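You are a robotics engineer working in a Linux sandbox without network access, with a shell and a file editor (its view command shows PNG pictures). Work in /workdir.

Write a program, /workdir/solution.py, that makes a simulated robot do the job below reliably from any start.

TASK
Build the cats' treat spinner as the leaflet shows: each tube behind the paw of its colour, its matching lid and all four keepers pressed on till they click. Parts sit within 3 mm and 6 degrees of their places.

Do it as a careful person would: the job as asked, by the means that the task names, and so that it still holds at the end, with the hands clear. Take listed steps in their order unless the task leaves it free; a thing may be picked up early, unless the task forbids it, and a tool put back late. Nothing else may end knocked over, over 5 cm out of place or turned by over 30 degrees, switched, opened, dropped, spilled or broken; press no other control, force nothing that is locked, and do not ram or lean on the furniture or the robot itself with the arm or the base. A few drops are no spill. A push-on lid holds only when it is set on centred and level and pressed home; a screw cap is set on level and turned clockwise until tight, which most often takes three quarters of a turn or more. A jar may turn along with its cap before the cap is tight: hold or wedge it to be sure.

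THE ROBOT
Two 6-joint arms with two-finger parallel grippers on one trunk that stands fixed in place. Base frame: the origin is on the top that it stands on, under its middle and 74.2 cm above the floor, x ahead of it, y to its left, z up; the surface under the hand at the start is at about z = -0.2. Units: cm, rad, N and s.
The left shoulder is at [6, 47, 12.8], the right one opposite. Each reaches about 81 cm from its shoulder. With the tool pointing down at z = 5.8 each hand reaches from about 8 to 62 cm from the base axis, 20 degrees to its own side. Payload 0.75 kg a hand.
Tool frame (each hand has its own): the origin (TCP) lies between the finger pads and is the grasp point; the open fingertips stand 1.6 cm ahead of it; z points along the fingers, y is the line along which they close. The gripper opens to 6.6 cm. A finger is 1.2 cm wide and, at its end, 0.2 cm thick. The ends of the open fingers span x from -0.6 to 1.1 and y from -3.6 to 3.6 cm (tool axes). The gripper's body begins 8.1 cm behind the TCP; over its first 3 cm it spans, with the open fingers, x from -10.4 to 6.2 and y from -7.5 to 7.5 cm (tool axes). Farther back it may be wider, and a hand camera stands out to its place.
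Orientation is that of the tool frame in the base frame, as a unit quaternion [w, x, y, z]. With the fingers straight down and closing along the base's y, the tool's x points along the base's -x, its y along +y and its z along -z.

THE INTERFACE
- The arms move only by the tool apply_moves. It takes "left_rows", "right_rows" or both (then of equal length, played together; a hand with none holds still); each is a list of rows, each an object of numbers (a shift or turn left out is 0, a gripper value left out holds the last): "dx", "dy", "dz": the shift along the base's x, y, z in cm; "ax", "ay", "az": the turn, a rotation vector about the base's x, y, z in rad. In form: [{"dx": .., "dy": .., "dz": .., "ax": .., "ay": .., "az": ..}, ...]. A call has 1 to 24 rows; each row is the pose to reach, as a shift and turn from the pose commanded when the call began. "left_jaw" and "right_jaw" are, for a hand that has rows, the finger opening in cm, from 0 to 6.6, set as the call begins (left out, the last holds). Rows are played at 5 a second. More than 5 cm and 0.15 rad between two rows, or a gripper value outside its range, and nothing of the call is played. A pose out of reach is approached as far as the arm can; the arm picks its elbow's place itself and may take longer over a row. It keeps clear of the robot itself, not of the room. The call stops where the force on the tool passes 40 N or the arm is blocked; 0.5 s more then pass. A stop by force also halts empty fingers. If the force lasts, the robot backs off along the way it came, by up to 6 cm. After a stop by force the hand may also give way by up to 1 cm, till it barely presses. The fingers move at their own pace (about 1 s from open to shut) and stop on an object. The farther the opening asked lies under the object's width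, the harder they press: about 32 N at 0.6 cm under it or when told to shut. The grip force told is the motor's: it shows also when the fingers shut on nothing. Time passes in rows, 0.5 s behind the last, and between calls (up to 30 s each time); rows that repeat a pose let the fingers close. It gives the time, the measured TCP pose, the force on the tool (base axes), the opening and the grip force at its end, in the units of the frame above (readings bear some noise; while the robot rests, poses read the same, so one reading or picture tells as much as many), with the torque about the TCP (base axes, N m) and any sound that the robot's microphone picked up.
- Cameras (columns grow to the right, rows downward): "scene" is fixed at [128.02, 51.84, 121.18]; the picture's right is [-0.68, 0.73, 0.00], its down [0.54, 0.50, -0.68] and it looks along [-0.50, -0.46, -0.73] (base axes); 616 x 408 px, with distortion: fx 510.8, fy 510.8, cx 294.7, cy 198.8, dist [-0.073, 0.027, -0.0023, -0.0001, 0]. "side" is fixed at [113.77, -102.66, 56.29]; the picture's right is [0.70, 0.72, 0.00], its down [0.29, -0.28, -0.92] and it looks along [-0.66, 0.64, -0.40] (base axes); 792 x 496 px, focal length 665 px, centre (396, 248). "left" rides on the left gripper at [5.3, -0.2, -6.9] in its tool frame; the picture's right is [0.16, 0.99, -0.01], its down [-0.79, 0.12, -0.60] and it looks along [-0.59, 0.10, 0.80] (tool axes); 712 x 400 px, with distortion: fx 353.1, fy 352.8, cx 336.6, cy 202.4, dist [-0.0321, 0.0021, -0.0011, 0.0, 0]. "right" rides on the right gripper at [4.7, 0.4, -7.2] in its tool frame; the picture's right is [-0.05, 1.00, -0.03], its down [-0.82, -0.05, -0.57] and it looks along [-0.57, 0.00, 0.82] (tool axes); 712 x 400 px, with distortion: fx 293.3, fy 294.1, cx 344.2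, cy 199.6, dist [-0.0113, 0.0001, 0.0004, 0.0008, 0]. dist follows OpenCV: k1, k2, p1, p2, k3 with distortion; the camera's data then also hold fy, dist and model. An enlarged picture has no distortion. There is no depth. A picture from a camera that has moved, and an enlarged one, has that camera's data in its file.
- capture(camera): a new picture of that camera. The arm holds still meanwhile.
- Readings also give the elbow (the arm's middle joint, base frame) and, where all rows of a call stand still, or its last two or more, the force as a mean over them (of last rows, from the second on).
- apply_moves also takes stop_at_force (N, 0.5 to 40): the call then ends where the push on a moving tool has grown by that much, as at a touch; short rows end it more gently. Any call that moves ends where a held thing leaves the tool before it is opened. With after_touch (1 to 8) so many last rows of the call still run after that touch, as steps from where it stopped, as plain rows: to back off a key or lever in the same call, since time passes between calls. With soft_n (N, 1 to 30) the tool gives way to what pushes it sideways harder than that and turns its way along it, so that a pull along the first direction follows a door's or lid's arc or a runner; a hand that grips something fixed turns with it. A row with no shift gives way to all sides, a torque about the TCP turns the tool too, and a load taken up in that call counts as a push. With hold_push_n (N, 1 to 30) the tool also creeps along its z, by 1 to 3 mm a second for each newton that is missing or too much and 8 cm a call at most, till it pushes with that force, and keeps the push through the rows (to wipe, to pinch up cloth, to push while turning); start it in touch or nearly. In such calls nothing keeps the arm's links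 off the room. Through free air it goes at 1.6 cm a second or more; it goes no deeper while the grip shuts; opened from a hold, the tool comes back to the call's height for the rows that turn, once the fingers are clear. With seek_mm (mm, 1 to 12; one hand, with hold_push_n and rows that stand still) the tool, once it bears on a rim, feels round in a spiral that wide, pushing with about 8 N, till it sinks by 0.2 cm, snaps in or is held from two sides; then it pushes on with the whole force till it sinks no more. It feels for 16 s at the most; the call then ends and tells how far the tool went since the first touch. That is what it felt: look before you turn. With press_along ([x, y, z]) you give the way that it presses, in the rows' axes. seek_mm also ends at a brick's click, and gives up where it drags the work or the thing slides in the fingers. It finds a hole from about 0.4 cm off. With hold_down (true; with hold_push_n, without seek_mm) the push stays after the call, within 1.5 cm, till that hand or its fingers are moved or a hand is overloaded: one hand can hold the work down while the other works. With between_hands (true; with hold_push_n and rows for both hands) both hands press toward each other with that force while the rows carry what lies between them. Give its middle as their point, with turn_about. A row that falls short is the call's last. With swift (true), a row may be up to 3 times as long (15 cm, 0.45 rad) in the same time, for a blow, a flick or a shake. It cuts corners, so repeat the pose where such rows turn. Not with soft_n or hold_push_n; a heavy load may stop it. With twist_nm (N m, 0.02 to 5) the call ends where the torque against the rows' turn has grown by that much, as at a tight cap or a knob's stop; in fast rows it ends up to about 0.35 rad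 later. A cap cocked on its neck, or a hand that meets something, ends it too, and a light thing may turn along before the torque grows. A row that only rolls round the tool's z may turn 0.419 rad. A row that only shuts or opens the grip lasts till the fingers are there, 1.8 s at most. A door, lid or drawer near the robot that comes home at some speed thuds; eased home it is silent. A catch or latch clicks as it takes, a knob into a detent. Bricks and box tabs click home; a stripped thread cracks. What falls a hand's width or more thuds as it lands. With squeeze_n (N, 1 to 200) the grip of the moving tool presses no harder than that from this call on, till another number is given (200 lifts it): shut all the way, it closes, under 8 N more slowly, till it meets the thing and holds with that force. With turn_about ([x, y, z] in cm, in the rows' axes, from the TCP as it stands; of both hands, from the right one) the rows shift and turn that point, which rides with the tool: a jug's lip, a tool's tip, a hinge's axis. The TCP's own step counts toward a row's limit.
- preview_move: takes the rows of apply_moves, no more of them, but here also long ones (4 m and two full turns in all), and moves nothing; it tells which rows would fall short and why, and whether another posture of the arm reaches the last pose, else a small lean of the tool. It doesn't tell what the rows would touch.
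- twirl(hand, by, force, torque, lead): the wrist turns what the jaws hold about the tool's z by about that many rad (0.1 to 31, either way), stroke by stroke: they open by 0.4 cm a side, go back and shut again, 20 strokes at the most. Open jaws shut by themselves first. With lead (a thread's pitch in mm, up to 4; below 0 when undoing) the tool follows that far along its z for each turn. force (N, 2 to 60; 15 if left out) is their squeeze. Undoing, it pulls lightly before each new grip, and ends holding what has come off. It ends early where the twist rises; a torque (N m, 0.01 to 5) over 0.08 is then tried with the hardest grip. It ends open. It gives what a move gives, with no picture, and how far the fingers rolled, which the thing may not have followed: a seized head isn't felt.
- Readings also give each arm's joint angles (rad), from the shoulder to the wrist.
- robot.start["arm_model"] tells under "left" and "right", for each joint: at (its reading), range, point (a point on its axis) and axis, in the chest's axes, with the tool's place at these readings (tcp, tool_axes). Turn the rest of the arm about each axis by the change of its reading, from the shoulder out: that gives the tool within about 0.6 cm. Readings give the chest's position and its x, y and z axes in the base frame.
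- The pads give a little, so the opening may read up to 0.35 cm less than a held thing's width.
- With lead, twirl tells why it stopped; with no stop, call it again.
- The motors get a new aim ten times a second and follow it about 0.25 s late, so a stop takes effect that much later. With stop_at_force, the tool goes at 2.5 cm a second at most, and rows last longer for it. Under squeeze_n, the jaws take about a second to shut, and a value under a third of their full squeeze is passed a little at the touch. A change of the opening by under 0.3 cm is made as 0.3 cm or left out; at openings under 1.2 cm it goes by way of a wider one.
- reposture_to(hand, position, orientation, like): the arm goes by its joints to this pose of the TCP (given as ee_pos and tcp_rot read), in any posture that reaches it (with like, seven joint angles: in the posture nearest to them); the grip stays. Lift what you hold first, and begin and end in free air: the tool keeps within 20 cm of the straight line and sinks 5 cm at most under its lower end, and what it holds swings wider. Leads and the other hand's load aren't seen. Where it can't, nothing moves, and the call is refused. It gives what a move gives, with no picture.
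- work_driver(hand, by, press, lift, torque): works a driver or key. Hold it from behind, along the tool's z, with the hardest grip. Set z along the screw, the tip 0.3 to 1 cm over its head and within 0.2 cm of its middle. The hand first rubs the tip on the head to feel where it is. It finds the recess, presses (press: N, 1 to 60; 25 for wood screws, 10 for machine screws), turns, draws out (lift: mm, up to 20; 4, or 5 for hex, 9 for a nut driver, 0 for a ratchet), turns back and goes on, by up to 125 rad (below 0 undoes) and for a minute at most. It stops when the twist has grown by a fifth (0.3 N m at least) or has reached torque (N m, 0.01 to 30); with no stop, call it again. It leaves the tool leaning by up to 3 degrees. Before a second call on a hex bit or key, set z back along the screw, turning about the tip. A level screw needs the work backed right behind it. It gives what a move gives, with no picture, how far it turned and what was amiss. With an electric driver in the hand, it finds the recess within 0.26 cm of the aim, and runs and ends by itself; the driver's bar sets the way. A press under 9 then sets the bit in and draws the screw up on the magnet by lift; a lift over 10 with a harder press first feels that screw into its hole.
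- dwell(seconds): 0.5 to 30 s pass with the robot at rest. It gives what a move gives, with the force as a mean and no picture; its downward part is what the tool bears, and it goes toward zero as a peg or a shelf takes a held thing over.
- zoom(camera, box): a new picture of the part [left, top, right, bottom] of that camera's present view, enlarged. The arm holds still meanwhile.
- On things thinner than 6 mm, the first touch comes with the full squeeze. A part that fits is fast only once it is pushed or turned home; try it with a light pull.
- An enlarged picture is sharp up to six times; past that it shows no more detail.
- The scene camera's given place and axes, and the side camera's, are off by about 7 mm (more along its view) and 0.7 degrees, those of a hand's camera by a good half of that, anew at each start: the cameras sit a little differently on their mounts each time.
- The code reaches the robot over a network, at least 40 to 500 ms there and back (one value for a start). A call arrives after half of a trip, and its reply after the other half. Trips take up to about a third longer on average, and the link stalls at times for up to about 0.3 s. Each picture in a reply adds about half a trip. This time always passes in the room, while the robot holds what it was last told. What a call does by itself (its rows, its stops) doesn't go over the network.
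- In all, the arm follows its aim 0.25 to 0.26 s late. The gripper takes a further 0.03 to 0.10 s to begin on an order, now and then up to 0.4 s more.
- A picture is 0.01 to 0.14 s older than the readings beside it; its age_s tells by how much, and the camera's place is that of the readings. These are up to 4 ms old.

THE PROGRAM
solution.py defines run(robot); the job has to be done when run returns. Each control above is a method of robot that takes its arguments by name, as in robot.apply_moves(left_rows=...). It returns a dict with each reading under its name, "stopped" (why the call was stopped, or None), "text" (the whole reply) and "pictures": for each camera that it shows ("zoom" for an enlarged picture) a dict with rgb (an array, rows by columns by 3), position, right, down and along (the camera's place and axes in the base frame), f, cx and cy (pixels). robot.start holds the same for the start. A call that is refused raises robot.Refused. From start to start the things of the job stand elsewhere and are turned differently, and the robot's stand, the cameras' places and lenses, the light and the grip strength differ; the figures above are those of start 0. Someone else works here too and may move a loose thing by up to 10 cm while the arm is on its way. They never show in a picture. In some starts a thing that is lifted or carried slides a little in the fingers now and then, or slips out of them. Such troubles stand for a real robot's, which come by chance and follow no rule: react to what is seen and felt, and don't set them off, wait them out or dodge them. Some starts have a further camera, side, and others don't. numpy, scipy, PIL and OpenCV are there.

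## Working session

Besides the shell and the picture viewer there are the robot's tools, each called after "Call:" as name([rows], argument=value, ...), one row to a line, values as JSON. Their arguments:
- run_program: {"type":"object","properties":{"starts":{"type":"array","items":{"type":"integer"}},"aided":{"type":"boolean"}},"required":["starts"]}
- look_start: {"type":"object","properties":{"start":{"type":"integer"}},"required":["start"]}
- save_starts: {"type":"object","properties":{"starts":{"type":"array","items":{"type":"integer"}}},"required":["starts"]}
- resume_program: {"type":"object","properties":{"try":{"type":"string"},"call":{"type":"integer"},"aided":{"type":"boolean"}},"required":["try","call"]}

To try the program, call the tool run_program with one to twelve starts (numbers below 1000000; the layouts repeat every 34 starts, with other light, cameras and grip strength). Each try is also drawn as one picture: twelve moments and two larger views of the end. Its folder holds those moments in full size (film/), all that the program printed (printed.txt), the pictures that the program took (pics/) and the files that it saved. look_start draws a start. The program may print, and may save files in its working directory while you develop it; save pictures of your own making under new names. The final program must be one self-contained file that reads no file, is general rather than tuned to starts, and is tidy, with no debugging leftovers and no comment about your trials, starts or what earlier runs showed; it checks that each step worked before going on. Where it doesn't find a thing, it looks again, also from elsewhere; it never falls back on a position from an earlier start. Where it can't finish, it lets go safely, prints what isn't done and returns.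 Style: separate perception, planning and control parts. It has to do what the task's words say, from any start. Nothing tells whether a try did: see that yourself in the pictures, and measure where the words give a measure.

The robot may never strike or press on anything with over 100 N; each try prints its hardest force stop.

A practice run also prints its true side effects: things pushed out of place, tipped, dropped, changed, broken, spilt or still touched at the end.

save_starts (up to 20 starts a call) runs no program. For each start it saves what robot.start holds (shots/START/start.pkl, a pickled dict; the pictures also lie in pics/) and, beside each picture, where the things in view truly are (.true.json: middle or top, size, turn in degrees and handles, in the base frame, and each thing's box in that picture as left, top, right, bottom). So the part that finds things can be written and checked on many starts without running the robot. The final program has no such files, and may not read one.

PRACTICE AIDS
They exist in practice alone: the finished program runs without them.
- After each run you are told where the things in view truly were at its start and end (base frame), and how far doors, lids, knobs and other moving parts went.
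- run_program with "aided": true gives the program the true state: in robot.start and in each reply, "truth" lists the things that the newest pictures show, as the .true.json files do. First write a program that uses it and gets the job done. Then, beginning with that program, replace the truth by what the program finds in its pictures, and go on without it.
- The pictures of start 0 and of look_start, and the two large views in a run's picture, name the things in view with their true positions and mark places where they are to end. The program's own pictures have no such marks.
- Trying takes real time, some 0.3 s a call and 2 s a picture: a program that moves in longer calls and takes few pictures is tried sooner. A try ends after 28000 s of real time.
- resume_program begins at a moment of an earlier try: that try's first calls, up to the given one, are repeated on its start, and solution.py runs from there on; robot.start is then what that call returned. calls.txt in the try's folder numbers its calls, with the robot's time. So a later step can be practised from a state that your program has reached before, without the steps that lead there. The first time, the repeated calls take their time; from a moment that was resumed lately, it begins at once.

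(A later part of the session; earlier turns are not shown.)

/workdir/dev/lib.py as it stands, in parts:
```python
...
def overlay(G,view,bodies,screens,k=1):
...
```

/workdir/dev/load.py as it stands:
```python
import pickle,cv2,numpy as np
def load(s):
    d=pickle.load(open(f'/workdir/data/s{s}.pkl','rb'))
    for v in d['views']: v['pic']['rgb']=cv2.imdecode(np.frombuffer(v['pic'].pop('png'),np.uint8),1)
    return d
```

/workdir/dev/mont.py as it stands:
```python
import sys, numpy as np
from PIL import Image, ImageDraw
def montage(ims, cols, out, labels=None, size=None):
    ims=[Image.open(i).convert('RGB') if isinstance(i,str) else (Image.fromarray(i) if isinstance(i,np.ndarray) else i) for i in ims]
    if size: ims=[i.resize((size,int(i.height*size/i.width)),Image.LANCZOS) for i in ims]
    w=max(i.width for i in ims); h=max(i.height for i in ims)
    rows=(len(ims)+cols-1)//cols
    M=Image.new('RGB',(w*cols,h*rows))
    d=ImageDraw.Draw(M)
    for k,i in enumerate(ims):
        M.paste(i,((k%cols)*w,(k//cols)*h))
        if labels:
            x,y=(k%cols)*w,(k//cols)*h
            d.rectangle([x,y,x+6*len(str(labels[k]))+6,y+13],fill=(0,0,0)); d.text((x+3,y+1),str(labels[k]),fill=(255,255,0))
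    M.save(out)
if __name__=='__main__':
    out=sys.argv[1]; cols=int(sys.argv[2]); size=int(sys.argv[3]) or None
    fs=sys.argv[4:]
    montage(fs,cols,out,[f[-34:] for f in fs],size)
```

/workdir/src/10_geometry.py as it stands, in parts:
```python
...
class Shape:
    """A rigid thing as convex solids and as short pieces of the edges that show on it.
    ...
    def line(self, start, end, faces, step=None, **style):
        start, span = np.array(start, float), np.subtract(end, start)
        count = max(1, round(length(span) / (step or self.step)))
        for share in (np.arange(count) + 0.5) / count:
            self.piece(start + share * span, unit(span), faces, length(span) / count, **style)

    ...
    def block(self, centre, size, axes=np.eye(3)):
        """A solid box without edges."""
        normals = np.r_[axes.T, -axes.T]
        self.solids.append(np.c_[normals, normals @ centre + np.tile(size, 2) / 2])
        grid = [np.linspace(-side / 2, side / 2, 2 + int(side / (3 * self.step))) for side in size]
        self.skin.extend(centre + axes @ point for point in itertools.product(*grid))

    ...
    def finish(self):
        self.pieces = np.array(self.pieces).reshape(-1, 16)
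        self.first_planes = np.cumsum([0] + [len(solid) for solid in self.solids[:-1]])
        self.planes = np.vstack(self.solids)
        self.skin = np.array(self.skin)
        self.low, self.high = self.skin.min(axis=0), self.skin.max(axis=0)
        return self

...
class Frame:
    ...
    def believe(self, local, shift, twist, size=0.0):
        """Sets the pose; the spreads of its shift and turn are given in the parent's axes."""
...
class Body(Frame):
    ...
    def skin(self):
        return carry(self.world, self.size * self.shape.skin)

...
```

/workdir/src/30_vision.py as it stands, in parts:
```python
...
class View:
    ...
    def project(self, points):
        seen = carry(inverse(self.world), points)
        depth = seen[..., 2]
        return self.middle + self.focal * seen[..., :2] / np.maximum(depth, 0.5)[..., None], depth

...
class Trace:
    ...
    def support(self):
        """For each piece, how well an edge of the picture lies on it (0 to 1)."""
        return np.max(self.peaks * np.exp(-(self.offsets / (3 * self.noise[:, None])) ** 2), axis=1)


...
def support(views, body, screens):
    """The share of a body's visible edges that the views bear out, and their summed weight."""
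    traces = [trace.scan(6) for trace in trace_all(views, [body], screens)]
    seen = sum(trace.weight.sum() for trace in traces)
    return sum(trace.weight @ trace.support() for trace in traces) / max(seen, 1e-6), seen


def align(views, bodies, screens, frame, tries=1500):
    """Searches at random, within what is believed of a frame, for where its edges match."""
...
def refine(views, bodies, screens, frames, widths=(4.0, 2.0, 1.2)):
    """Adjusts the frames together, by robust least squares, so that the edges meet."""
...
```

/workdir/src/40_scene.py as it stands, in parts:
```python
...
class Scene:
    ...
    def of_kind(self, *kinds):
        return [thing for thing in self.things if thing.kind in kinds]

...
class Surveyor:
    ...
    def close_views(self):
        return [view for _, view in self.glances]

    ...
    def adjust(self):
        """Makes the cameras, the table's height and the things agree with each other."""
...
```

```bash
cd /workdir; cat src/60_drive* src/70_skills*
```

```text
# ======================================================================================
# Control: driving an arm
# ======================================================================================

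def way_to(start, end, shift, twist):
    """Poses on the straight way from one pose to another, no farther apart than told."""
    step = difference(start, end)
    count = 1 + int(max(length(step[:3]) / shift, length(step[3:]) / twist))
    return [moved(start, step * (k + 1) / count) for k in range(count)]


class Drive:
    """Moves one arm. Its joints lag their aims, each way by its own amount, which is learnt."""

    USUAL_LAGS = 1e-3 * np.array([[-5, -33, -18, -3, -5, -3], [4, -8, -3, 1, -1, 3]])
    SCATTER = 1e-3 * np.array([1.5, 2.5, 3.5, 1, 1, 1])
    WEIGHTS = np.array([1, 1, 0.35, 4, 4, 4])
    STIFFNESS = 100 * np.array([225, 225, 225, 60, 72, 30])

    def __init__(self, robot, scene, side):
        self.robot, self.scene, self.side, self.hand = robot, scene, side, scene.hands[side]
        self.aim, self.aim_is_sure, self.reply = self.hand.reading, False, robot.start
        self.clicks = 0
        self.lags = self.USUAL_LAGS.copy()

    def call(self, control, **arguments):
        self.reply = getattr(self.robot, control)(**arguments)
        for hand in self.scene.hands.values():
            hand.read(self.reply)
        self.clicks += any(sound in self.reply["text"].partition("heard")[2] for sound in ("snap", "click"))
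        DEV.called(self, control, arguments)

    def play(self, aims, jaw=None, **options):
        """Plays poses as rows."""
        if jaw is not None:
            options[f"{self.side}_jaw"] = float(min(jaw, WIDEST))
        aims = [aim for leg in zip([self.aim, *aims], aims) for aim in way_to(*leg, 4.8, 0.14)]
        for first in range(0, len(aims), 16):
            batch = aims[first:first + 16]
            rows = [dict(zip(("dx", "dy", "dz", "ax", "ay", "az"), difference(self.aim, aim).tolist()))
                    for aim in batch]
            self.call("apply_moves", **{f"{self.side}_rows": rows}, **options)
            hitch = self.reply["stopped"] or "out of reach" in self.reply["text"]
            self.aim = self.hand.reading if hitch else batch[-1]
            self.aim_is_sure &= not hitch
            if self.hand.held and self.hand.width < 0.8:
                raise Trouble(f"the {self.hand.held.kind} has slipped out of the fingers")
            if hitch:
                raise Trouble(f"the {self.side} arm did not get to the end of its way")

    def lag_scale(self, joints):
        """The shoulder lags the more, the farther out the arm's weight hangs."""
        elbow, wrist = (length((frame[:3, 3] - SHOULDERS[self.side])[:2])
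                        for frame in link_poses(self.side, joints)[1:3])
        return np.array([1, (elbow + 2 * wrist) / 115, 1, 1, 1, 1])

    def lag(self, joints, change=np.zeros(6)):
        """How far the aims must lie off the joints for these to move so, or to rest."""
        share = 0.5 + 0.5 * np.sign(change) * (np.abs(change) * LEVERS > 0.03)
        return self.lag_scale(joints) * (self.lags[0] + share * (self.lags[1] - self.lags[0]))

    def sync(self):
        """Sets the aim anew where a stop has left it uncertain. Needs free air."""
        if not self.aim_is_sure:
            joints = self.hand.joints + self.lag(self.hand.joints)
            aim = tool_pose(self.side, joints)
            try:
                self.call("reposture_to", hand=self.side, position=aim[:3, 3].tolist(),
                          orientation=np.roll(Rotation.from_matrix(aim[:3, :3]).as_quat(), 1).tolist(),
                          like=np.insert(joints * READING_SIGNS[self.side], 2, 0).tolist())
            except self.robot.Refused as refusal:
                DEV.note('refused', refusal)
                return
            self.aim, self.aim_is_sure = aim, True

    def follow(self, postures, pace=4.0, free=True, **options):
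        """Goes through postures, given as joint readings, by about the pace in each row."""
        aims, postures = [], within_range(np.array(postures))
        for start, end in zip([self.hand.joints, *postures], postures):
            change = end - start
            way = tool_pose(self.side, np.linspace(start, end, 6))[:, :3, 3]
            rows = 1 + int(max(length(np.diff(way, axis=0)).sum() / pace, np.abs(change).max() / 0.12))
            aims.extend(at + self.lag(at, change) for at in np.linspace(start, end, rows + 1)[bool(aims):])
        self.play(tool_pose(self.side, np.array(aims)), **options)
        if free:
            miss = np.clip(end - self.hand.joints, -0.015, 0.015) / self.lag_scale(end)
            self.lags += miss * np.where([change < -1e-3, change > 1e-3], 0.3, 0.15)
            self.lags = np.clip(np.sort(self.lags, axis=0), self.USUAL_LAGS - 0.015, self.USUAL_LAGS + 0.015)

    def slide(self, tool, pace=1.5, **options):
        """Goes straight to a true pose of the tool."""
        way = way_to(self.hand.tool.world, tool, 2, 0.2)
        self.follow([self.hand.joints_for(at) for at in way], pace, **options)

    def slopes(self, tool, point):
        """How far a point on the tool is from where a pose puts it, and how the joints move it."""
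        here = self.hand.tool.world
        return (self.WEIGHTS * difference(here @ pose(point), tool @ pose(point)),
                self.WEIGHTS[:, None] * joint_rates(self.side, self.hand.joints, carry(here, point)))

    def settle(self, tool, point=PAD, tolerance=0.1, tries=8):
        """Corrects, with few joints, until a point on the tool lies where this pose puts it."""
        choices = np.array(list(itertools.product((0, 1), repeat=6))[1:])
        for _ in range(tries):
            miss, rates = self.slopes(tool, point)
            if length(miss) < tolerance:
                break
            changes = np.linalg.pinv(rates * choices[:, None]) @ miss
            scatter = length(rates.T) * (self.SCATTER * choices + 0.1 * np.abs(changes))
            costs = length(changes @ rates.T - miss) ** 2 + 0.5 * length(scatter) ** 2
            self.follow([self.hand.joints + changes[costs.argmin()]], 1.0)
        DEV.note('  settle', _, difference(self.hand.tool.world @ pose(point), tool @ pose(point)) * [1, 1, 1, 57, 57, 57])

    def creep(self, tool, point):
        """A short step up or down by shoulder and wrist alone, which strays least sideways."""
        miss, rates = self.slopes(tool, point)
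        change = np.linalg.pinv(rates * (0, 1, 0, 1, 1, 1)) @ miss
        self.follow([self.hand.joints + change], 0.2, free=False)

    def press(self, point, direction):
        """Pushes through a point, harder and harder, till something clicks or gives way."""
        start, hold, clicks = self.hand.reading, carry(inverse(self.hand.tool.world), point), self.clicks
        levers = joint_rates(self.side, self.hand.joints, carry(start, hold))[:3]
        strain, sunk = direction @ levers / self.STIFFNESS, 0.0
        for force in (4, 9, 14, 18, 22, 26, 30):
            joints = solve_joints(self.side, shifted(start, sunk * direction))
            aim = tool_pose(self.side, joints + self.lag(joints, 10 * strain) + force * strain)
            self.play(way_to(self.aim, aim, 0.25, 0.1) + [aim])
            sunk = (carry(self.hand.reading, hold) - carry(start, hold)) @ direction
            if self.clicks > clicks or sunk > 0.6:
                break
        DEV.note('  press', force, self.clicks > clicks, self.reply[self.side + '_force'], carry(self.hand.reading, hold) - carry(start, hold))
        self.relax()

    def relax(self):
        """Brings the aim to where the arm is, so that it bears on nothing."""
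        if self.aim_is_sure:
            self.follow([self.hand.joints], free=False)

    def set_jaw(self, opening, **options):
        self.play([self.aim], jaw=opening, **options)
# ======================================================================================
# Control: handling the parts
# ======================================================================================

PARKED = {side: solve_joints(side, tilted_tool((30, 55 * sign, 33), 10 * sign * DEG, 10 * DEG))
          for side, sign in (("left", 1), ("right", -1))}
PLAY = {  # how far a seated part may shift and turn when it is touched, in the board's axes
    "upright": (0.02, (0.006, 0.01, 0.01)), "tube": ((0.08, 0.03, 0.02), (0.08, 0.004, 0.015))}
CORNERS = np.array([(1, 1, 0), (1, 1, 0), (1, -1, 0), (-1, 1, 0), (-1, -1, 0)])


class Skills:
    """The motions of the job. Each looks or feels whether it worked, or raises Trouble."""

    def __init__(self, robot, scene, planner):
        self.scene, self.planner = scene, planner
        self.drives = {side: Drive(robot, scene, side) for side in SHOULDERS}

    def rise(self, drive):
        """Parks an arm without a map: first up by its shoulder, over all things."""
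        hand = drive.hand
        raised = hand.joints - (0, max(33 - hand.reading[2, 3], 0) / 42, 0, 0, 0, 0)
        with contextlib.suppress(Trouble):
            drive.follow([raised, PARKED[drive.side]], free=False)
        drive.sync()

    def get_ready(self):
        """Lifts the hands out of the cameras' way and finds how their own cameras sit."""
        for drive in self.drives.values():
            self.rise(drive)
            views = []
            for nod in (0, 0.3, -0.3):
                if nod:
                    drive.follow([PARKED[drive.side] + (0, 0, 0, 0, nod, 3 * nod)])
                for opening in (4, 2, WIDEST):
                    drive.set_jaw(opening)
                    views.append(drive.hand.finger_view())
                if drive.hand.fit_camera(dict(views)):
                    break

    def go(self, drive, posture, jaw=None):
        drive.sync()
        route = self.planner.route(drive.hand, posture, max(drive.hand.width, jaw or 0))
        drive.follow(route, jaw=jaw)

    def park(self, but=None):
        for side, drive in self.drives.items():
            if drive is not but and length(drive.hand.joints - PARKED[side]) > 0.2:
                self.go(drive, PARKED[side])

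    def travel(self, drive, tool, jaw=None):
        self.park(but=drive)
        self.go(drive, drive.hand.joints_for(tool), jaw)

    def retreat(self):
        """After trouble: lifts a held part clear, and takes the empty hands away."""
        for drive in self.drives.values():
            hand = drive.hand
            drive.call("dwell", seconds=1)
            if hand.held and hand.width < 0.8:
                self.scene.lose(hand.held)
            drive.sync()
            if hand.held:
                if self.planner.clearance(hand.held.skin()[None], self.planner.obstacles()) < 0.4:
                    drive.slide(shifted(hand.tool.world, LIFTS[hand.held.kind] * Z), 0.6)
            elif drive.reply[f"{drive.side}_grasp_force"] > 5 and hand.width > 0.8:
                self.back_off(drive, hand.width + 1)
            if not hand.held:
                try:
                    self.go(drive, PARKED[drive.side])
                except Trouble:
                    self.rise(drive)

    def glance_at(self, side, place, surveyor):
        """Shows a place to the surveyor through a hand's camera, if the hand is free for it."""
        drive, posture = self.drives[side], self.planner.viewpoint(side, place)
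        if posture is not None and not self.scene.holder:
            self.park(but=drive)
            self.go(drive, posture, WIDEST)
            surveyor.glance(drive.hand)

    def slide_board(self, transfer):
        drive, board = self.grip(transfer), transfer.part
        drive.slide(transfer.goal @ transfer.grasp, 0.35, free=False)
        drive.relax()
        place = inverse(self.scene.table.world) @ drive.hand.tool.world @ inverse(transfer.grasp)
        board.local = pose((*place[:2, 3], board.local[2, 3]), turn(heading(place[:, 0]) * Z))
        self.back_off(drive, transfer.width + 0.6)
        self.watch(drive.hand, board.place, board, spread=0.6)
        DEV.note('  BOARD off goal', difference(transfer.goal, board.world)[[0, 1, 5]] * [1, 1, 57])

    def watch(self, hand, place, thing=None, spread=0.2):
        """Looks at a place, allowing for the small shifts that touching things brings."""
        scene, loose = self.scene, []
        for base in scene.of_kind("board", "tray"):
            if base.distance(np.r_[place[:2], base.place[2]]) < 1:
                shift = spread if base is thing else 0.15
                base.believe(base.local, (shift, shift, 0.01), 0.1 * shift * Z)
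                loose.append(base)
        if thing and thing not in loose:
            if spread:
                tipping = 0.03 if lean(thing.world) < 5 * DEG else 0.1
                thing.believe(thing.local, spread * np.array([1, 1, 0.6]), (tipping, tipping, 0.2 * spread))
            loose.append(thing)
        hand.grip.believe(hand.grip.local, (0.22, 0.08, 0.22), (0.03, 0.09, 0.03))
        scene.look(hand, disc(place, 15) if thing is scene.board else disc(place, 8, (0, 16)), loose)

    def grip(self, transfer):
        """Comes up to a part by sight and shuts the fingers on it."""
        part, drive = transfer.part, self.drives[transfer.side]
        hand = drive.hand
        DEV.note('GRIP', part.kind, part.shape.tone, transfer.side, 'tilt', np.arccos(-transfer.grasp[2, 2]) / DEG, 'w', transfer.width, transfer.grasp[:3, 3], transfer.cost, transfer.final)
        self.travel(drive, part.world @ transfer.grasp @ pose(-STAND_OFF * Z), WIDEST)
        for spread in (0.3, 0.08):
            self.watch(hand, part.place, part, spread)
            opening = self.planner.opening(part, part.world @ transfer.grasp, transfer.width)
            drive.slide(part.world @ transfer.grasp @ pose(-3 * Z), jaw=opening)
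        drive.settle(part.world @ transfer.grasp @ pose(-3 * Z), tolerance=0.15)
        drive.slide(part.world @ transfer.grasp, 1, free=False)
        drive.settle(part.world @ transfer.grasp, tries=4)
        drive.set_jaw(0)
        DEV.note('  width', hand.width, transfer.width, 'open', opening)
        if abs(hand.width + 0.12 - transfer.width) > 0.35:
            self.back_off(drive, opening)
            raise Trouble(f"the fingers missed the {part.kind}")
        return drive

    def back_off(self, drive, opening):
        drive.set_jaw(opening)
        drive.slide(drive.hand.tool.world @ pose(-STAND_OFF * Z), 1)

    def pick(self, transfer):
        drive, part = self.grip(transfer), transfer.part
        hand = drive.hand
        hand.grip.believe(pose(PAD), 0, 0)
        part.attach(hand.grip, hand.tool.world @ inverse(transfer.grasp))
        hand.held = part
        drive.slide(shifted(hand.tool.world, LIFTS[part.kind] * Z), 0.6)
        self.watch(hand, part.place)
        return drive

    def bring(self, drive, goal, pace, tolerance=None):
        """Moves the held part straight to a pose; with a tolerance, through free air."""
        hand = drive.hand
        hold = inverse(hand.tool.world) @ hand.held.world
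        drive.slide(goal @ inverse(hold), pace, free=bool(tolerance))
        if tolerance:
            drive.settle(goal @ inverse(hold), hold[:3, 3], tolerance)

    def hover(self, drive, goal, height, tolerance=0.1):
        """Brings the held part, by sight, to a height over its goal."""
        hand, part = drive.hand, drive.hand.held
        for _ in range(4):
            before = carry(inverse(goal.world), part.place)
            self.watch_goal(hand, goal)
            surprise = length(carry(inverse(goal.world), part.place) - before)
            near = before[2] < height + 0.6 and surprise < 1.5 * tolerance
            self.bring(drive, goal.world @ pose((height + 0.2 * (not near)) * Z), 0.7, tolerance * (2 - near))
            if near:
                break

    def watch_goal(self, hand, goal):
        base = goal.parent if goal.parent in self.scene.of_kind(*PLAY) else None
        if base:
            base.believe(base.local, *PLAY[base.kind])
        self.watch(hand, goal.place, base, spread=None)
        DEV.miss(self.scene, hand, goal)

    def release(self, drive, parent):
        hand, part = drive.hand, drive.hand.held
        hand.held = None
        part.attach(parent, part.world)
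        self.back_off(drive, self.planner.opening(part, hand.tool.world, hand.width + 0.15))
        self.watch(hand, part.place, part)
        DEV.note('  RELEASED', part.local[:3, 3] / part.size, lean(part.local) / DEG, DEV.true(self.scene, part))

    def carry_to(self, drive, goal):
        hand = drive.hand
        above = shifted(goal.world, LIFTS[hand.held.kind] * Z)
        self.travel(drive, above @ inverse(hand.held.world) @ hand.tool.world)

    def set_down(self, drive, goal):
        self.carry_to(drive, goal)
        for height in (1.5, 0.5):
            with contextlib.suppress(Trouble):
                self.watch_goal(drive.hand, goal)
            self.bring(drive, shifted(goal.world, height * Z), 1, 0.15)
        self.bring(drive, shifted(goal.world, -0.3 * Z), 0.25)
        drive.relax()
        self.release(drive, self.scene.table)

    def corner(self, drive, mouth, way):
        """Dips one corner of an upright into its socket, slides it home and rights it."""
        tipped = turn(np.cross(Z, way * (5, 2, 0) * DEG))
        self.bring(drive, mouth @ pose(0.4 * Z - 0.38 * way, tipped), 0.7, 0.15)
        for ahead, down, axes in ((-0.38, 0.5, tipped), (0.17, 0.6, tipped), (0.05, 1.0, None)):
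            self.bring(drive, mouth @ pose(ahead * way - down * Z, axes), 0.2)

    def enter(self, drive, goal, attempt):
        """One try at sinking the held part into its seat; tells whether it is all the way in."""
        hand, part = drive.hand, drive.hand.held
        depth = part.size * DEPTHS[part.kind]
        self.hover(drive, goal, depth + 0.4)
        mouth, hold = goal.world @ pose(depth * Z), inverse(hand.tool.world) @ part.world
        way = -np.sign(carry(inverse(mouth), SHOULDERS[drive.side])) * CORNERS[attempt]
        if part.kind == "upright":
            self.corner(drive, mouth, way)
        else:
            drive.creep(mouth @ pose(0.02 * attempt * way - 0.8 * Z) @ inverse(hold), hold[:3, 3])
        if carry(inverse(goal.world), part.place)[2] < depth - 0.3:
            for beyond in (0.2, 0.5):
                self.bring(drive, goal.world @ pose(-beyond * Z), 0.3)
                self.watch_goal(hand, goal)
                if carry(inverse(goal.world), part.place)[2] < 0.33:
                    return True
        DEV.note('  BLOCKED', carry(inverse(goal.world), part.place))
        self.bring(drive, goal.world @ pose((depth + 0.6) * Z), 0.5)
        return False

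    def insert(self, drive, goal):
        """Puts the held part into its seat and, if it is made to click, presses it."""
        part = drive.hand.held
        self.carry_to(drive, goal)
        if not any(self.enter(drive, goal, attempt) for attempt in range(len(CORNERS))):
            raise Trouble(f"the {part.kind} does not go into its seat")
        if part.kind in PRESSED:
            drive.press(part.place, -goal.world[:3, 2])
        drive.relax()

    def press_home(self, touch):
        """Presses on top of a part that lies in its seat; tells whether it clicked."""
        part, drive = touch.part, self.drives[touch.side]
        clicks = drive.clicks
        self.travel(drive, shifted(part.world @ touch.grasp, 3 * Z), WIDEST)
        self.watch(drive.hand, part.place, part, 0.1)
        drive.set_jaw(touch.width)
        tool = part.world @ touch.grasp
        drive.slide(shifted(tool, 0.5 * Z), 0.7)
        drive.settle(shifted(tool, 0.5 * Z))
        drive.slide(shifted(tool, -0.3 * Z), 0.25, free=False)
        drive.press(carry(drive.hand.tool.world, FINGER_TIP * Z), -Z)
        drive.slide(shifted(tool, 3 * Z), 1)
        return drive.clicks > clicks
```

```bash
cd /workdir; cat src/80_job*; cat dev/DEV.py dev/build.py dev/hook.py dev/sum dev/log dev/x dev/off.py dev/ed.py
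```

```text
# ======================================================================================
# The job
# ======================================================================================

SEARCH_GRID = [np.array([x, y, 0.0]) for x in (34, 59) for y in (-55, -28, -1, 26)]


class Job:
    STEPS, PRESSES = 24, 3  # the most that are spent on one seat

    def __init__(self, robot):
        self.robot, self.scene = robot, Scene(robot)
        self.searcher, self.planner = Searcher(self.scene), Planner(self.scene)
        self.skills = Skills(robot, self.scene, self.planner)
        self.seats, self.errands = [], []
        self.board_origin, self.slides_left, self.fumbles, self.unfound = None, 3, 0, 0

    def survey(self):
        scene, skills, surveyor = self.scene, self.skills, Surveyor(self.scene)
        skills.get_ready()
        surveyor.begin()
        for side, thing in itertools.product(SHOULDERS, (None, scene.board)):
            skills.glance_at(side, (thing or scene.trays[side]).place, surveyor)
        skills.park()
        self.seats = leaflet_seats(scene.board, surveyor.complete())
        self.board_origin = scene.board.world
        self.errands = [seat for seat in self.seats if seat.kind in BEARABLE]
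        DEV.note('size', scene.board.size, [s.tone for s in self.seats[4:7]], 'lacking', [m.kind for m in surveyor.lacking()])

    def take_stock(self):
        """Brings the seats into line with where the parts were last seen."""
        scene = self.scene
        for seat in self.seats:
            if seat.base and not seat.base.part or seat.part not in scene.things:
                seat.part, seat.clicked = None, False
            elif not seat.clicked and not seat.holds(seat.part, scene.board):
                DEV.note('UNSEATED', seat.kind, seat.part.local[:3, 3], lean(seat.part.local))
                seat.part.attach(scene.table, seat.part.world)
                seat.part = None
            if not seat.part and (not seat.base or seat.base.part):
                for part in scene.loose_parts:
                    if seat.holds(part, scene.board):
                        seat.part = part
                        part.attach(seat.frame(scene.board).parent, part.world)

    def next_seat(self):
        """The first seat that needs work, unless a step of the leaflet before it has failed."""
        self.take_stock()
        self.errands = [seat for seat in self.errands if seat.steps < self.STEPS // 2]
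        if self.errands:
            return self.errands[0]
        for _, row in itertools.groupby(self.seats, lambda seat: seat.kind):
            row = list(row)
            for seat in row:
                if not seat.done and seat.steps < self.STEPS and seat.presses < self.PRESSES:
                    return seat
            if not all(seat.part for seat in row):
                break
        return None

    def search(self, seat):
        """Looks for each missing part where it was last, then all over the table."""
        scene, searcher = self.scene, self.searcher
        for model in searcher.lacking():
            guesses = [part.world for part in scene.lost[::-1] if part.shape is model.shape]
            last = guesses[0][:3, 3] * (1, 1, 0) if guesses else scene.board.place
            if seat.takes(model) and not seat.part and seat not in self.errands:
                guesses += [seat.frame(scene.board).world @ rest(height) for height in range(4)]
            best = (0.0, None, [])
            for middle in [last, *sorted(SEARCH_GRID, key=lambda spot: length(spot - last))]:
                searcher.glances = []
                for side in sorted(SHOULDERS, key=lambda side: -length(SHOULDERS[side] - middle)):
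                    self.skills.glance_at(side, middle, searcher)
                best = max(best, searcher.find_astray(model, middle, guesses), key=lambda find: find[0])
                if best[0] > 0.55:
                    break
            searcher.glances = []
            if best[0] > 0.38:
                searcher.adopt(best[2], [best[1]], 0)
        self.unfound = len(searcher.lacking())
        if not self.has_part_for(seat):
            seat.steps += self.STEPS // 2
        self.skills.park()

    def has_part_for(self, seat):
        return seat.part or any(map(seat.takes, self.scene.loose_parts))

    def recover(self):
        self.skills.retreat()
        self.searcher.check()
        if self.scene.holder:
            self.searcher.find_held(self.scene.holder)

    def choose(self, seat):
        """The next transfer: toward the seat, or out of its way."""
        scene, place = self.scene, seat.frame(self.scene.board).world
        if scene.holder:
            parts = [scene.holder.held]
        else:
            strays = [part for part in scene.loose_parts if scene.board.distance(part.centre * (1, 1, 0)) < 0.5]
            parts = strays[:1] or list(filter(seat.takes, scene.loose_parts))
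        direct = seat.takes(parts[0]) and (self.fumbles < 2 or not scene.holder)
        return self.planner.next_transfer(parts, place if direct else None)

    def fill(self, seat):
        """Picks a part for the seat, or brings the one in hand a stage further."""
        scene, skills, transfer = self.scene, self.skills, self.choose(seat)
        drive = skills.drives[transfer.side]
        parent = seat.frame(scene.board).parent if transfer.final else scene.table
        goal = Frame(inverse(parent.world) @ transfer.goal, parent)
        if not scene.holder:
            self.fumbles = 0
            skills.pick(transfer)
        elif transfer.final:
            clicks = drive.clicks
            skills.insert(drive, goal)
            seat.part, seat.clicked = transfer.part, drive.clicks > clicks
            skills.release(drive, parent)
        else:
            skills.set_down(drive, goal)

    def lay_ready(self, seat):
        """Brings the seat's part a stage nearer to its depot, if it needs one."""
        scene, planner = self.scene, self.planner
        part = scene.holder.held if scene.holder else next(filter(seat.takes, scene.loose_parts))
        if seat.depot is None:
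            seat.depot = planner.depot(part, seat, self.seats[:self.seats.index(seat)])
        if seat.depot is None or length(part.place - seat.depot[:3, 3]) < 2 and not scene.holder:
            self.errands.remove(seat)
            return
        try:
            transfer = planner.next_transfer([part], seat.depot)
        except Trouble:
            self.errands.remove(seat)
            return
        if scene.holder:
            self.skills.set_down(self.skills.drives[transfer.side], Frame(transfer.goal))
        else:
            self.skills.pick(transfer)

    def advance(self, seat):
        """Takes the next step toward finishing a seat."""
        missing = len(self.searcher.lacking()) > self.unfound or not self.has_part_for(seat)
        if missing and not self.scene.holder:
            self.search(seat)
        elif self.slides_left:
            slide = self.planner.board_transfer(self.board_origin)
            self.slides_left = self.slides_left - 1 if slide else 0
            if slide:
                self.skills.slide_board(slide)
        elif seat in self.errands:
            self.lay_ready(seat)
        elif seat.part:
            seat.presses += 1
            seat.clicked = self.skills.press_home(self.planner.in_place(seat.part, touches_on(seat.part)))
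        else:
            self.fill(seat)

    def work(self):
        shaken, last = False, None
        while seat := self.next_seat():
            DEV.checkpoint(self)
            if seat is not last:
                self.planner.doubt, last = 0, seat
            try:
                if shaken:
                    self.recover()
                else:
                    seat.steps += 1
                    self.advance(seat)
                shaken = False
            except (Trouble, self.robot.Refused) as trouble:
                print(f"Trouble: {trouble}.")
                shaken = not shaken
                self.fumbles += 1
                self.planner.doubt += 1

    def finish(self):
        """Puts down what is still held, takes the hands away and tells what is not done."""
        scene, skills = self.scene, self.skills
        with contextlib.suppress(Trouble, self.robot.Refused):
            if scene.holder:
                transfer = self.planner.next_transfer([scene.holder.held], None)
                skills.set_down(skills.drives[transfer.side], Frame(transfer.goal))
        with contextlib.suppress(Trouble, self.robot.Refused):
            if scene.holder:
                skills.release(skills.drives[scene.holder.side], scene.table)
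        with contextlib.suppress(Trouble, self.robot.Refused):
            skills.park()
        for seat in self.seats:
            if not seat.done:
                state = "has not clicked" if seat.part else "is not in its place"
                print(f"Not done: a {seat.tone} {seat.kind} {state}.")


def run(robot):
    job = Job(robot)
    job.survey()
    job.work()
    job.finish()
import numpy as np, cv2, sys, os, time, pickle, traceback, glob
cv2.setNumThreads(1); np.set_printoptions(precision=2,suppress=True,linewidth=200)
G=None; quiet=False; count=0; verbose=False; truth=None; T0=time.time(); simt=0; calls=0; robot=None
N={'spinner board':'board','slotted upright':'upright','treat tube':'tube','black keeper':'keeper','tube lid':'lid'}
def note(*a):
    if not quiet: print(*[round(float(x),2) if isinstance(x,(float,np.floating)) else x for x in a])
def extra(r):
    return ' | '.join(l for l in r['text'].split('\n') if not l.startswith(('t:','left_','right_','chest','left joints allow','right joints allow')))
def called(drive,control,args):
    global truth,simt
    r=drive.reply; truth=r.get('truth',truth); simt=r['t']; e=extra(r)
    if e or verbose: note('   >',calls,r['t'],control,{k:(len(v) if 'rows' in k else v) for k,v in args.items() if k not in('position','orientation','like')},drive.hand.reading[:3,3],'F',r[drive.side+'_force'],'w',drive.hand.width,e)
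def true(scene,body):
    if not truth: return ''
    tb=[t for t in truth if t['name']=='spinner board']; c=[t for t in truth if N.get(t['name'])==body.kind]
    if not tb or not c: return ''
    tb=tb[0]; off=scene.board.centre-tb['centre']; t=min(c,key=lambda t:np.linalg.norm(body.centre-off-t['centre']))
    return f"TRUE err {body.centre-off-t['centre']} tilt {t['tilt']} foot,top {(np.array(t['foot_top_z'])-tb['foot_top_z'][0])/tb['size'][0]*27}"
def miss(scene,hand,goal):
    e=G['to_twist'](G['inverse'](goal.world)@hand.held.world)
    note('  part-goal',e[:3],e[3:]*57,'grip',G['to_twist'](G['pose'](-G['PAD'])@hand.grip.local)*[1,1,1,57,57,57],'base lean',G['lean'](goal.world)*57,true(scene,hand.held))
def looked(scene,hand,views,loose,own):
    global count
    from lib import overlay,montage
    count+=1; bodies=scene.landmarks+([hand.held] if hand.held else [])
    focus=[b for b in loose if hasattr(b,'shape')]+([hand.held] if hand.held else [])
    note(f'  look {count} c{calls} t={simt:.0f} own {own:.2f} tool',hand.tool.offset()[:3],*[f"{b.kind} {np.array([G['support']([v],b,scene.things)[0] for v in views])}"+(f" moved {np.linalg.norm(b.offset()[:3]):.2f}" if np.linalg.norm(b.offset()[:3])>.1 else '') for b in focus])
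    os.makedirs('look',exist_ok=True)
    montage([overlay(G,v,bodies,scene.things) for v in views],3,f'look/{count:03d}.jpg')
def drawn(scene,views,name,more=[]):
    global count
    from lib import overlay,montage
    count+=1; os.makedirs('look',exist_ok=True); note('  drawn',count,name)
    montage([overlay(G,v,scene.things+more,scene.things+more) for v in views],3,f'look/{count:03d}.jpg')
class Proxy:
    def __init__(s,r): s._r=r; s.start=r.start; s.Refused=r.Refused
    def __getattr__(s,n):
        f=getattr(s._r,n)
        def g(**k):
            global calls,truth,zooms
            zooms+=n=='zoom'
            calls+=1; r=f(**k); truth=r.get('truth',truth); return r
        return g
class P(pickle.Pickler):
    def persistent_id(s,o): return 'robot' if o is robot else None
class U(pickle.Unpickler):
    def persistent_load(s,i): return robot
job0=None; zooms=0
def tag(view): view.src=(os.getcwd(),zooms-1)
def record(*things):
    if robot is None: return
    class Q(pickle.Pickler):
        def persistent_id(s,o): return 'robot' if o is robot or (len(things)>1 and isinstance(o,G['PoseErrors'])) else None
    os.makedirs('rec',exist_ok=True); Q(open(f'rec/{count+1}.pkl','wb')).dump((*things,truth))
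def pic(d,k):
    import json
    f=sorted(glob.glob(d+'/pics/*_zoom.png'),key=lambda f:int(os.path.basename(f).split('_')[0]))[k]; p=json.load(open(f[:-3]+'json')); p['rgb']=cv2.imread(f)[...,::-1]; return p
def patch(built):
    V=built.View
    def st(s,d): src,frame,blinds=d; V.__init__(s,pic(*src),frame,blinds); s.src=src
    V.__getstate__=lambda s:(s.src,s.frame,s.blinds); V.__setstate__=st
def checkpoint(job):
    global job0; job0=job
    if robot is None: return
    os.makedirs('ckpt',exist_ok=True); P(open(f'ckpt/{calls}.pkl','wb')).dump(job); note(f'== ckpt {calls} t={simt:.0f} real {time.time()-T0:.0f}')
def main(r,built,resume=None,hook=None):
    global G,robot,calls
    patch(built); G=vars(built); robot=Proxy(r); out=sys.stdout; sys.stdout=open('log.txt','w',1)
    try:
        if resume:
            calls=resume[1]; job=U(open(sorted(glob.glob(f'/workdir/runs/*{resume[0]}*/ckpt/{calls}.pkl'))[-1],'rb')).load()
            if hook: hook(job)
            else: job.work(); job.finish()
        elif hook: hook(robot)
        else: built.run(robot)
    except Exception: print(traceback.format_exc(limit=-2)); job0 and checkpoint(job0)
    note(f'END calls {calls} real {time.time()-T0:.0f} cpu {time.process_time():.0f}')
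"""build.py dev [run call] | final"""
import glob,sys,re
src='\n\n'.join(open(f).read() for f in sorted(glob.glob('/workdir/src/*.py')))
open('/workdir/dev/built.py','w').write(src.replace('import cv2\n','import cv2, DEV\n',1))
if sys.argv[1]=='final':
    open('/workdir/solution.py','w').write(''.join(l for l in src.splitlines(True) if not l.lstrip().startswith('DEV.')))
elif sys.argv[1]=='dev':
    res=(sys.argv[2],int(sys.argv[3])) if sys.argv[3:] else None
    open('/workdir/solution.py','w').write(f"import sys; sys.path.insert(0,'/workdir/dev')\nimport DEV, built\ndef run(robot): DEV.main(robot,built,{res})\n")
import DEV
from built import *
def survey(robot):
    job=Job(robot); job.survey(); DEV.checkpoint(job)
    for p in job.scene.of_kind(*RESTS): DEV.note('part',p.kind,DEV.true(job.scene,p))
#!/usr/bin/env python3
"""sum RUN : one short account for each start of a run"""
import sys,glob,re
run=sys.argv[1] if sys.argv[1:] else sorted(glob.glob('/workdir/runs/*'))[-1].split('/')[-1][:3]
for d in sorted(glob.glob(f'/workdir/runs/{run}*')):
    out=[]; look=ck=0
    for l in open(d+'/log.txt'):
        l=re.sub(r'(?<![0-9])0\.','.',re.sub(r' +',' ',l.strip())).replace('[ ','[').replace(' ]',']'); w=l.split()
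        if not w: continue
        if w[0] in('look','drawn'): look=w[1]
        elif w[0]=='==': ck=w[2]
        elif w[0]=='GRIP': out.append(f"{w[1][0]}{w[3][0].upper()}{float(w[5]):.0f}"+('' if w[-1]=='True' else '>'))
        elif w[0]=='press': out[-1]+=f"p{w[1]}"+('' if w[2]=='True' else 'NO')
        elif w[0]=='BLOCKED': out[-1]+=f'!B{look}'
        elif w[0]=='WIDE': out[-1]+=f'!W{int(look)+1}'
        elif w[0]=='size': out.append(f's={w[1]}'+l.split('lacking')[1].replace(' []',''))
        elif w[0]=='Not': out.append('-'+w[4][0])
        elif w[0]=='camera' and float(max(re.findall(r'\.\d+',l.split(']')[0])))<.8: out.append(l)
        elif w[0] in('Trouble:','WEED','GONE','FOUND','UNSEATED','held','follow','END','refused','LEAN','SWUNG') or 'Error' in w[0] or 'built.' in w[0]: out.append(f'\n   [c{ck} l{look}] {l[:150]}\n  ' if w[0]!='END' else l)
        elif w[0]=='>' and 'snap' not in l and int(w[1])>3 and not l.endswith(' N'): out.append(f"<{w[1]}:{l.split(' w ')[1][:70]}>")
    t=re.sub(r'\n +\n','\n',' '.join(out)); t=re.sub(r'np.float64\((.?\...)\d*\)',r'\1',t); print(d.split('/')[-1],t if len(t)<1500 else t[:1200]+' ..... '+t[-300:])
#!/bin/bash
# log [run_start glob|-k] [exclude regex]
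cd /workdir; if [[ "$1" =~ ^- ]]; then R=$(ls -dtr runs/*|tail ${1:--1}|head -1); else R=$(ls -d runs/*$1|tail -1); fi
echo $R; grep -Ev "^adopt|settle${2:+|$2}" $R/log.txt | sed -E 's/ +/ /g; s/\[ /[/g; s/ \]/]/g; s/([^0-9])0\./\1./g' | cut -c1-${W:-200}
#!/bin/bash
# run a snippet from stdin with off imported
cd /workdir/dev; (echo "from off import *"; cat) > _x$$.py; python3 _x$$.py "$@"; rm _x$$.py
import sys,glob,time,pickle; sys.path.insert(0,'/workdir/dev')
import DEV, built
from built import *
from lib import overlay,montage
DEV.G=vars(built)
def ck(run,call): return DEV.U(open(sorted(glob.glob(f'/workdir/runs/*{run}*/ckpt/{call}.pkl'))[-1],'rb')).load()
DEV.patch(built)
def rec(run,k): return DEV.U(open(sorted(glob.glob(f'/workdir/runs/*{run}*/rec/{k}.pkl'))[-1],'rb')).load()
def relook(run,k,prep=None):
    S,h,far,close,loose,DEV.truth=rec(run,k); S.far_views=lambda p:far; h.camera.view=lambda *a,**k:close[0]; h.learn=lambda:0; DEV.looked=lambda *a:0
    prep and prep(S)
    try: S.look(h,None,loose)
    except Trouble as e: print(e)
    return S,h,far+close,loose
import glob
def F(n): return glob.glob(f'/workdir/src/{n}_*.py')[0]
def sub(n,a,b):
    s=open(F(n)).read(); assert s.count(a)==1,(n,a,s.count(a)); open(F(n),'w').write(s.replace(a,b))
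def span(n,a,b,new):
    s=open(F(n)).read(); assert s.count(a)==1,(n,a,s.count(a)); i=s.index(a); j=s.index(b,i+1) if b else len(s); open(F(n),'w').write(s[:i]+new+s[j:])
```

```bash
cd /workdir; for s in 12 28 32; do echo == $s; grep -E "adopt (lid|tube)|WEED|glance|hue|size|camera" runs/025_start$s/log.txt | cut -c1-150; ls runs/025_start$s/look runs/025_start$s/rec; done; cat dev/lib.py | head -60
```

```text
== 12
camera left [0.97 0.97 0.97] [0.07 0.   0.66]
camera right [0.96 0.95 0.96] [ 0.04 -0.01  0.22]
adopt tube [0.59 0.15 0.11] [46.03 30.18  6.27]
adopt tube [0.61 0.44 0.25] [42.81 41.49  6.27]
hue tube orange orange 18.67
adopt tube [0.62 0.23 0.22] [43.45 20.21  6.27]
hue tube orange orange 18.67
hue tube yellow yellow 37.6
adopt lid [0.67 0.26 0.15] [59.36 19.62 -0.23]
adopt lid [0.51 0.49 0.25] [59.48 29.24 -0.23]
hue lid orange orange 39.89
adopt lid [0.28 0.21 0.14] [59.09 38.51 -0.22]
adopt lid [0.37 0.26 0.1 ] [59.16 38.27 -0.12]
glance left 0.81 [ 0.75  0.09 -0.19  2.41  0.64 -4.64]
glance left 0.74 [ 0.84  0.23 -0.16  2.    0.74 -5.57]
glance right 0.77 [ 0.57  0.34 -0.16 -2.1   1.18  3.28]
glance right 0.69 [ 0.54  0.05 -0.11 -2.03  0.85  4.02]
size 0.98 ['yellow', 'orange', 'teal'] lacking ['lid']
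runs/025_start12/look:
001.jpg

runs/025_start12/rec:
1.pkl
== 28
camera left [0.96 0.9  0.97] [ 0.12  0.08 -0.09]
camera right [0.91 0.9  0.91] [-0.05  0.04  0.42]
adopt tube [0.53 0.21 0.14] [45.67 14.29  7.02]
adopt tube [0.51 0.41 0.24] [47.31 23.63  7.02]
hue tube orange orange 20.99
adopt tube [0.58 0.19 0.15] [48.1  30.95  7.02]
hue tube orange orange 20.99
hue tube yellow yellow 37.36
adopt lid [0.65 0.35 0.13] [59.41 30.45  0.02]
adopt lid [0.71 0.61 0.19] [57.78 20.41  0.02]
hue lid orange orange 20.84
adopt lid [0.79 0.17 0.11] [56.53 14.45  0.02]
hue lid orange orange 20.84
hue lid yellow yellow 41.78
WEED tube [45.72 13.67  6.82] 0.34 128.25
adopt tube [0.49 0.16 0.1 ] [45.76 13.71  6.89]
glance left 0.59 [ 0.44  0.14 -0.1  -2.29  0.56  0.84]
glance left 0.6 [ 0.66  0.14  0.2  -2.21  0.79  2.01]
glance right 0.74 [ 0.38  0.22 -0.22  0.94  1.04 -0.81]
glance right 0.79 [ 0.16 -0.06 -0.15  0.91  1.13 -0.83]
size 1.07 ['yellow', 'orange', 'teal'] lacking []
runs/025_start28/look:
001.jpg

runs/025_start28/rec:
1.pkl
== 32
camera left [0.91 0.91 0.91] [0.02 0.99 0.07]
camera right [0.91 0.84 0.91] [-0.05  0.01  0.75]
adopt tube [0.62 0.16 0.14] [44.02 14.6   6.7 ]
adopt tube [0.64 0.49 0.24] [38.44  5.34  6.69]
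hue tube orange orange 21.14
adopt tube [0.62 0.15 0.15] [39.76 22.36  6.69]
hue tube orange orange 21.14
hue tube yellow yellow 36.69
adopt lid [0.67 0.15 0.05] [52.63 26.03  0.08]
adopt lid [0.62 0.45 0.35] [54.   13.37  0.08]
hue lid orange orange 21.3
adopt lid [0.7  0.19 0.16] [51.69  7.66  0.08]
hue lid orange orange 21.3
hue lid yellow yellow 37.24
glance left 0.43 [ 0.42  0.02 -0.21 -0.    0.77 -3.02]
glance left 0.41 [ 0.96  0.51  0.3   0.87  0.24 -3.19]
glance right 0.79 [ 0.54  0.31 -0.11  0.44  2.91 -0.44]
glance right 0.77 [ 0.53 -0.41  0.11  0.6   2.72 -0.68]
size 1.0 ['yellow', 'orange', 'teal'] lacking []
runs/025_start32/look:
001.jpg

runs/025_start32/rec:
1.pkl
import glob,sys,pickle,time
sys.path.insert(0,'/workdir/dev')
from mont import montage
from load import load
import numpy as np, cv2
cv2.setNumThreads(1)
np.set_printoptions(precision=2,suppress=True,linewidth=200)
def source(upto='99',skip=()):
    import DEV
    g={'__name__':'lib','DEV':DEV}; DEV.G=g
    for f in sorted(glob.glob('/workdir/src/*.py')):
        n=f.split('/')[-1][:2]
        if n<=upto and n not in skip: exec(compile(open(f).read(),f,'exec'),g)
    del g['__name__']
    return g
def overlay(G,view,bodies,screens,k=1):
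    im=cv2.resize(np.clip(view.rgb,0,255).astype(np.uint8),None,fx=k,fy=k,interpolation=cv2.INTER_CUBIC)
    for t in G['trace_all']([view],bodies,screens):
        s=t.scan(6).support()
        for p,a,l,q in zip(t.pixels,t.along,t.span,s):
            p=(p+.5)*k-.5;d=a*min(l,14)*k*.3
            cv2.line(im,tuple(((p-d)*16).astype(int)),tuple(((p+d)*16).astype(int)),(0,255,0) if q>.35 else (255,0,255),1,cv2.LINE_AA,4)
    return im
```

View /workdir/runs/025_start12/look/001.jpg

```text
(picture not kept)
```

View /workdir/runs/025_start32/look/001.jpg

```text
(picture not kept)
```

```bash
cd /workdir/dev; ./x <<'E'
for s in ('12','32','28','15','22','1020'):
    sv,truth=rec('025_start'+s,1)
    S=sv.scene
    b=[t for t in truth if t['name']=='spinner board'][0]
    print(s,'scale',b['size'][0]/27,[ (t['name'],t['size'],np.round(np.array(t['foot_top_z'])-b['foot_top_z'][0],2)) for t in truth if 'tray' in t['name']],[round(t.size*29,2) for t in S.trays.values()])
print(set(t['name'] for t in truth))
E
```

```text
12 scale 0.9888888888888888 [] [np.float64(28.75), np.float64(30.34)]
32 scale 1.011111111111111 [] [np.float64(28.73), np.float64(30.17)]
28 scale 1.0666666666666667 [] [np.float64(30.88), np.float64(27.88)]
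15 scale 1.0740740740740742 [] [np.float64(31.12), np.float64(26.88)]
22 scale 0.9888888888888888 [] [np.float64(28.3), np.float64(30.03)]
1020 scale 0.9481481481481482 [] [np.float64(27.1), np.float64(28.06)]
{'black keeper', 'spinner board', 'tube lid', 'slotted upright', 'green shorts', 'treat tube'}
```

```bash
cd /workdir/dev; cat > /tmp/tr.py <<'E'
def tshape(sx,sy,h,r=0.28):
    shape=Shape("wood",1.2); side=np.array([sx,sy,0])
    shape.block(Z*0.2,(sx-.3,sy-.3,.43))
    for out in (X,Y,-X,-Y):
        along=np.cross(Z,out)
        crest,half=out*(side/2-r)+Z*h, along*(side/2-1)
        shape.block(out*(side/2-r)+Z*(h+.2)/2,np.abs(.4*out+side*along)+Z*(h+.2))
        for face in (out,-out): shape.line(crest-half,crest+half,(Z,face),radius=r,weight=1)
    return shape.finish()
for s in ('12','28','15','22','1020','32'):
    sv,truth=rec('025_start'+s,1); S=sv.scene
    views=sv.views+sv.close_views
    for side,t in S.trays.items():
        res=[]; l0=t.local.copy(); w=t.size*29; t.size=t.mean_size=1; old=t.shape
        def ev(p):
            t.shape=tshape(*p); t.believe(l0,(.5,.5,0),0.01*Z)
            align(views,[t],S.things,t,200); refine(views,[t],S.things,[t]); return support(views,t,S.things)[0]
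        if side=='left':
            res=[(ev((w+a,w+b,1.2)),w+a,w+b,1.2) for a in(-1.2,-.6,0,.6) for b in (-1.2,-.6,0,.6,1.2)]
        else: res=[(ev((w,w,1.2)),w,w,1.2)]
        best=max(res); 
        for st in(.3,.15):
            for k in range(3):
                for d in(-st,st):
                    p=list(best[1:]);p[k]+=d; best=max(best,(ev(p),*p))
        print(s,side,round(S.board.size,3),np.array(best),round(ev((w,w,1.2)),2),round(w,2),flush=True)
        t.shape=old;t.size=w/29;t.local=l0
E
./x < /tmp/tr.py
```

```text
12 right 0.984 [ 0.62 28.75 28.45  1.2 ] 0.62 28.75
12 left 0.984 [ 0.67 30.34 30.19  0.9 ] 0.56 30.34
28 right 1.066 [ 0.75 30.43 30.88  1.35] 0.59 30.88
28 left 1.066 [ 0.63 27.13 27.43  1.2 ] 0.58 27.88
15 right 1.072 [ 0.74 31.12 31.12  1.2 ] 0.74 31.12
15 left 1.072 [ 0.63 26.73 26.88  0.9 ] 0.61 26.88
22 right 0.989 [ 0.66 28.3  28.    1.2 ] 0.62 28.3
22 left 0.989 [ 0.73 30.03 30.03  1.35] 0.65 30.03
1020 right 0.946 [ 0.74 26.95 27.25  0.9 ] 0.54 27.1
1020 left 0.946 [ 0.7  28.06 28.06  1.2 ] 0.7 28.06
32 right 1.002 [ 0.62 28.43 28.43  1.2 ] 0.53 28.73
32 left 1.002 [ 0.62 30.17 30.02  0.75] 0.56 30.17
```

```bash
cd /workdir/dev; ./x <<'E'
ims=[]
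for s in ('28','12','15'):
    sv,truth=rec('025_start'+s,1); S=sv.scene; sv.adjust()
    for v in sv.views[-2:]+sv.close_views[:1]:
        t=[t for t in S.of_kind('tube')][0]
        px=v.project(t.skin())[0]; c=((px.min(0)+px.max(0))/2); 
        im=overlay(DEV.G,v,S.things,S.things,3); im=cv2.copyMakeBorder(im,300,300,300,300,0); x,y=(c*3+300).astype(int).clip(300)
        ims.append(im[y-290:y+290,x-220:x+220])
montage(ims[:6],3,'/workdir/view/a.jpg')
E
```

```text
(no output)
```

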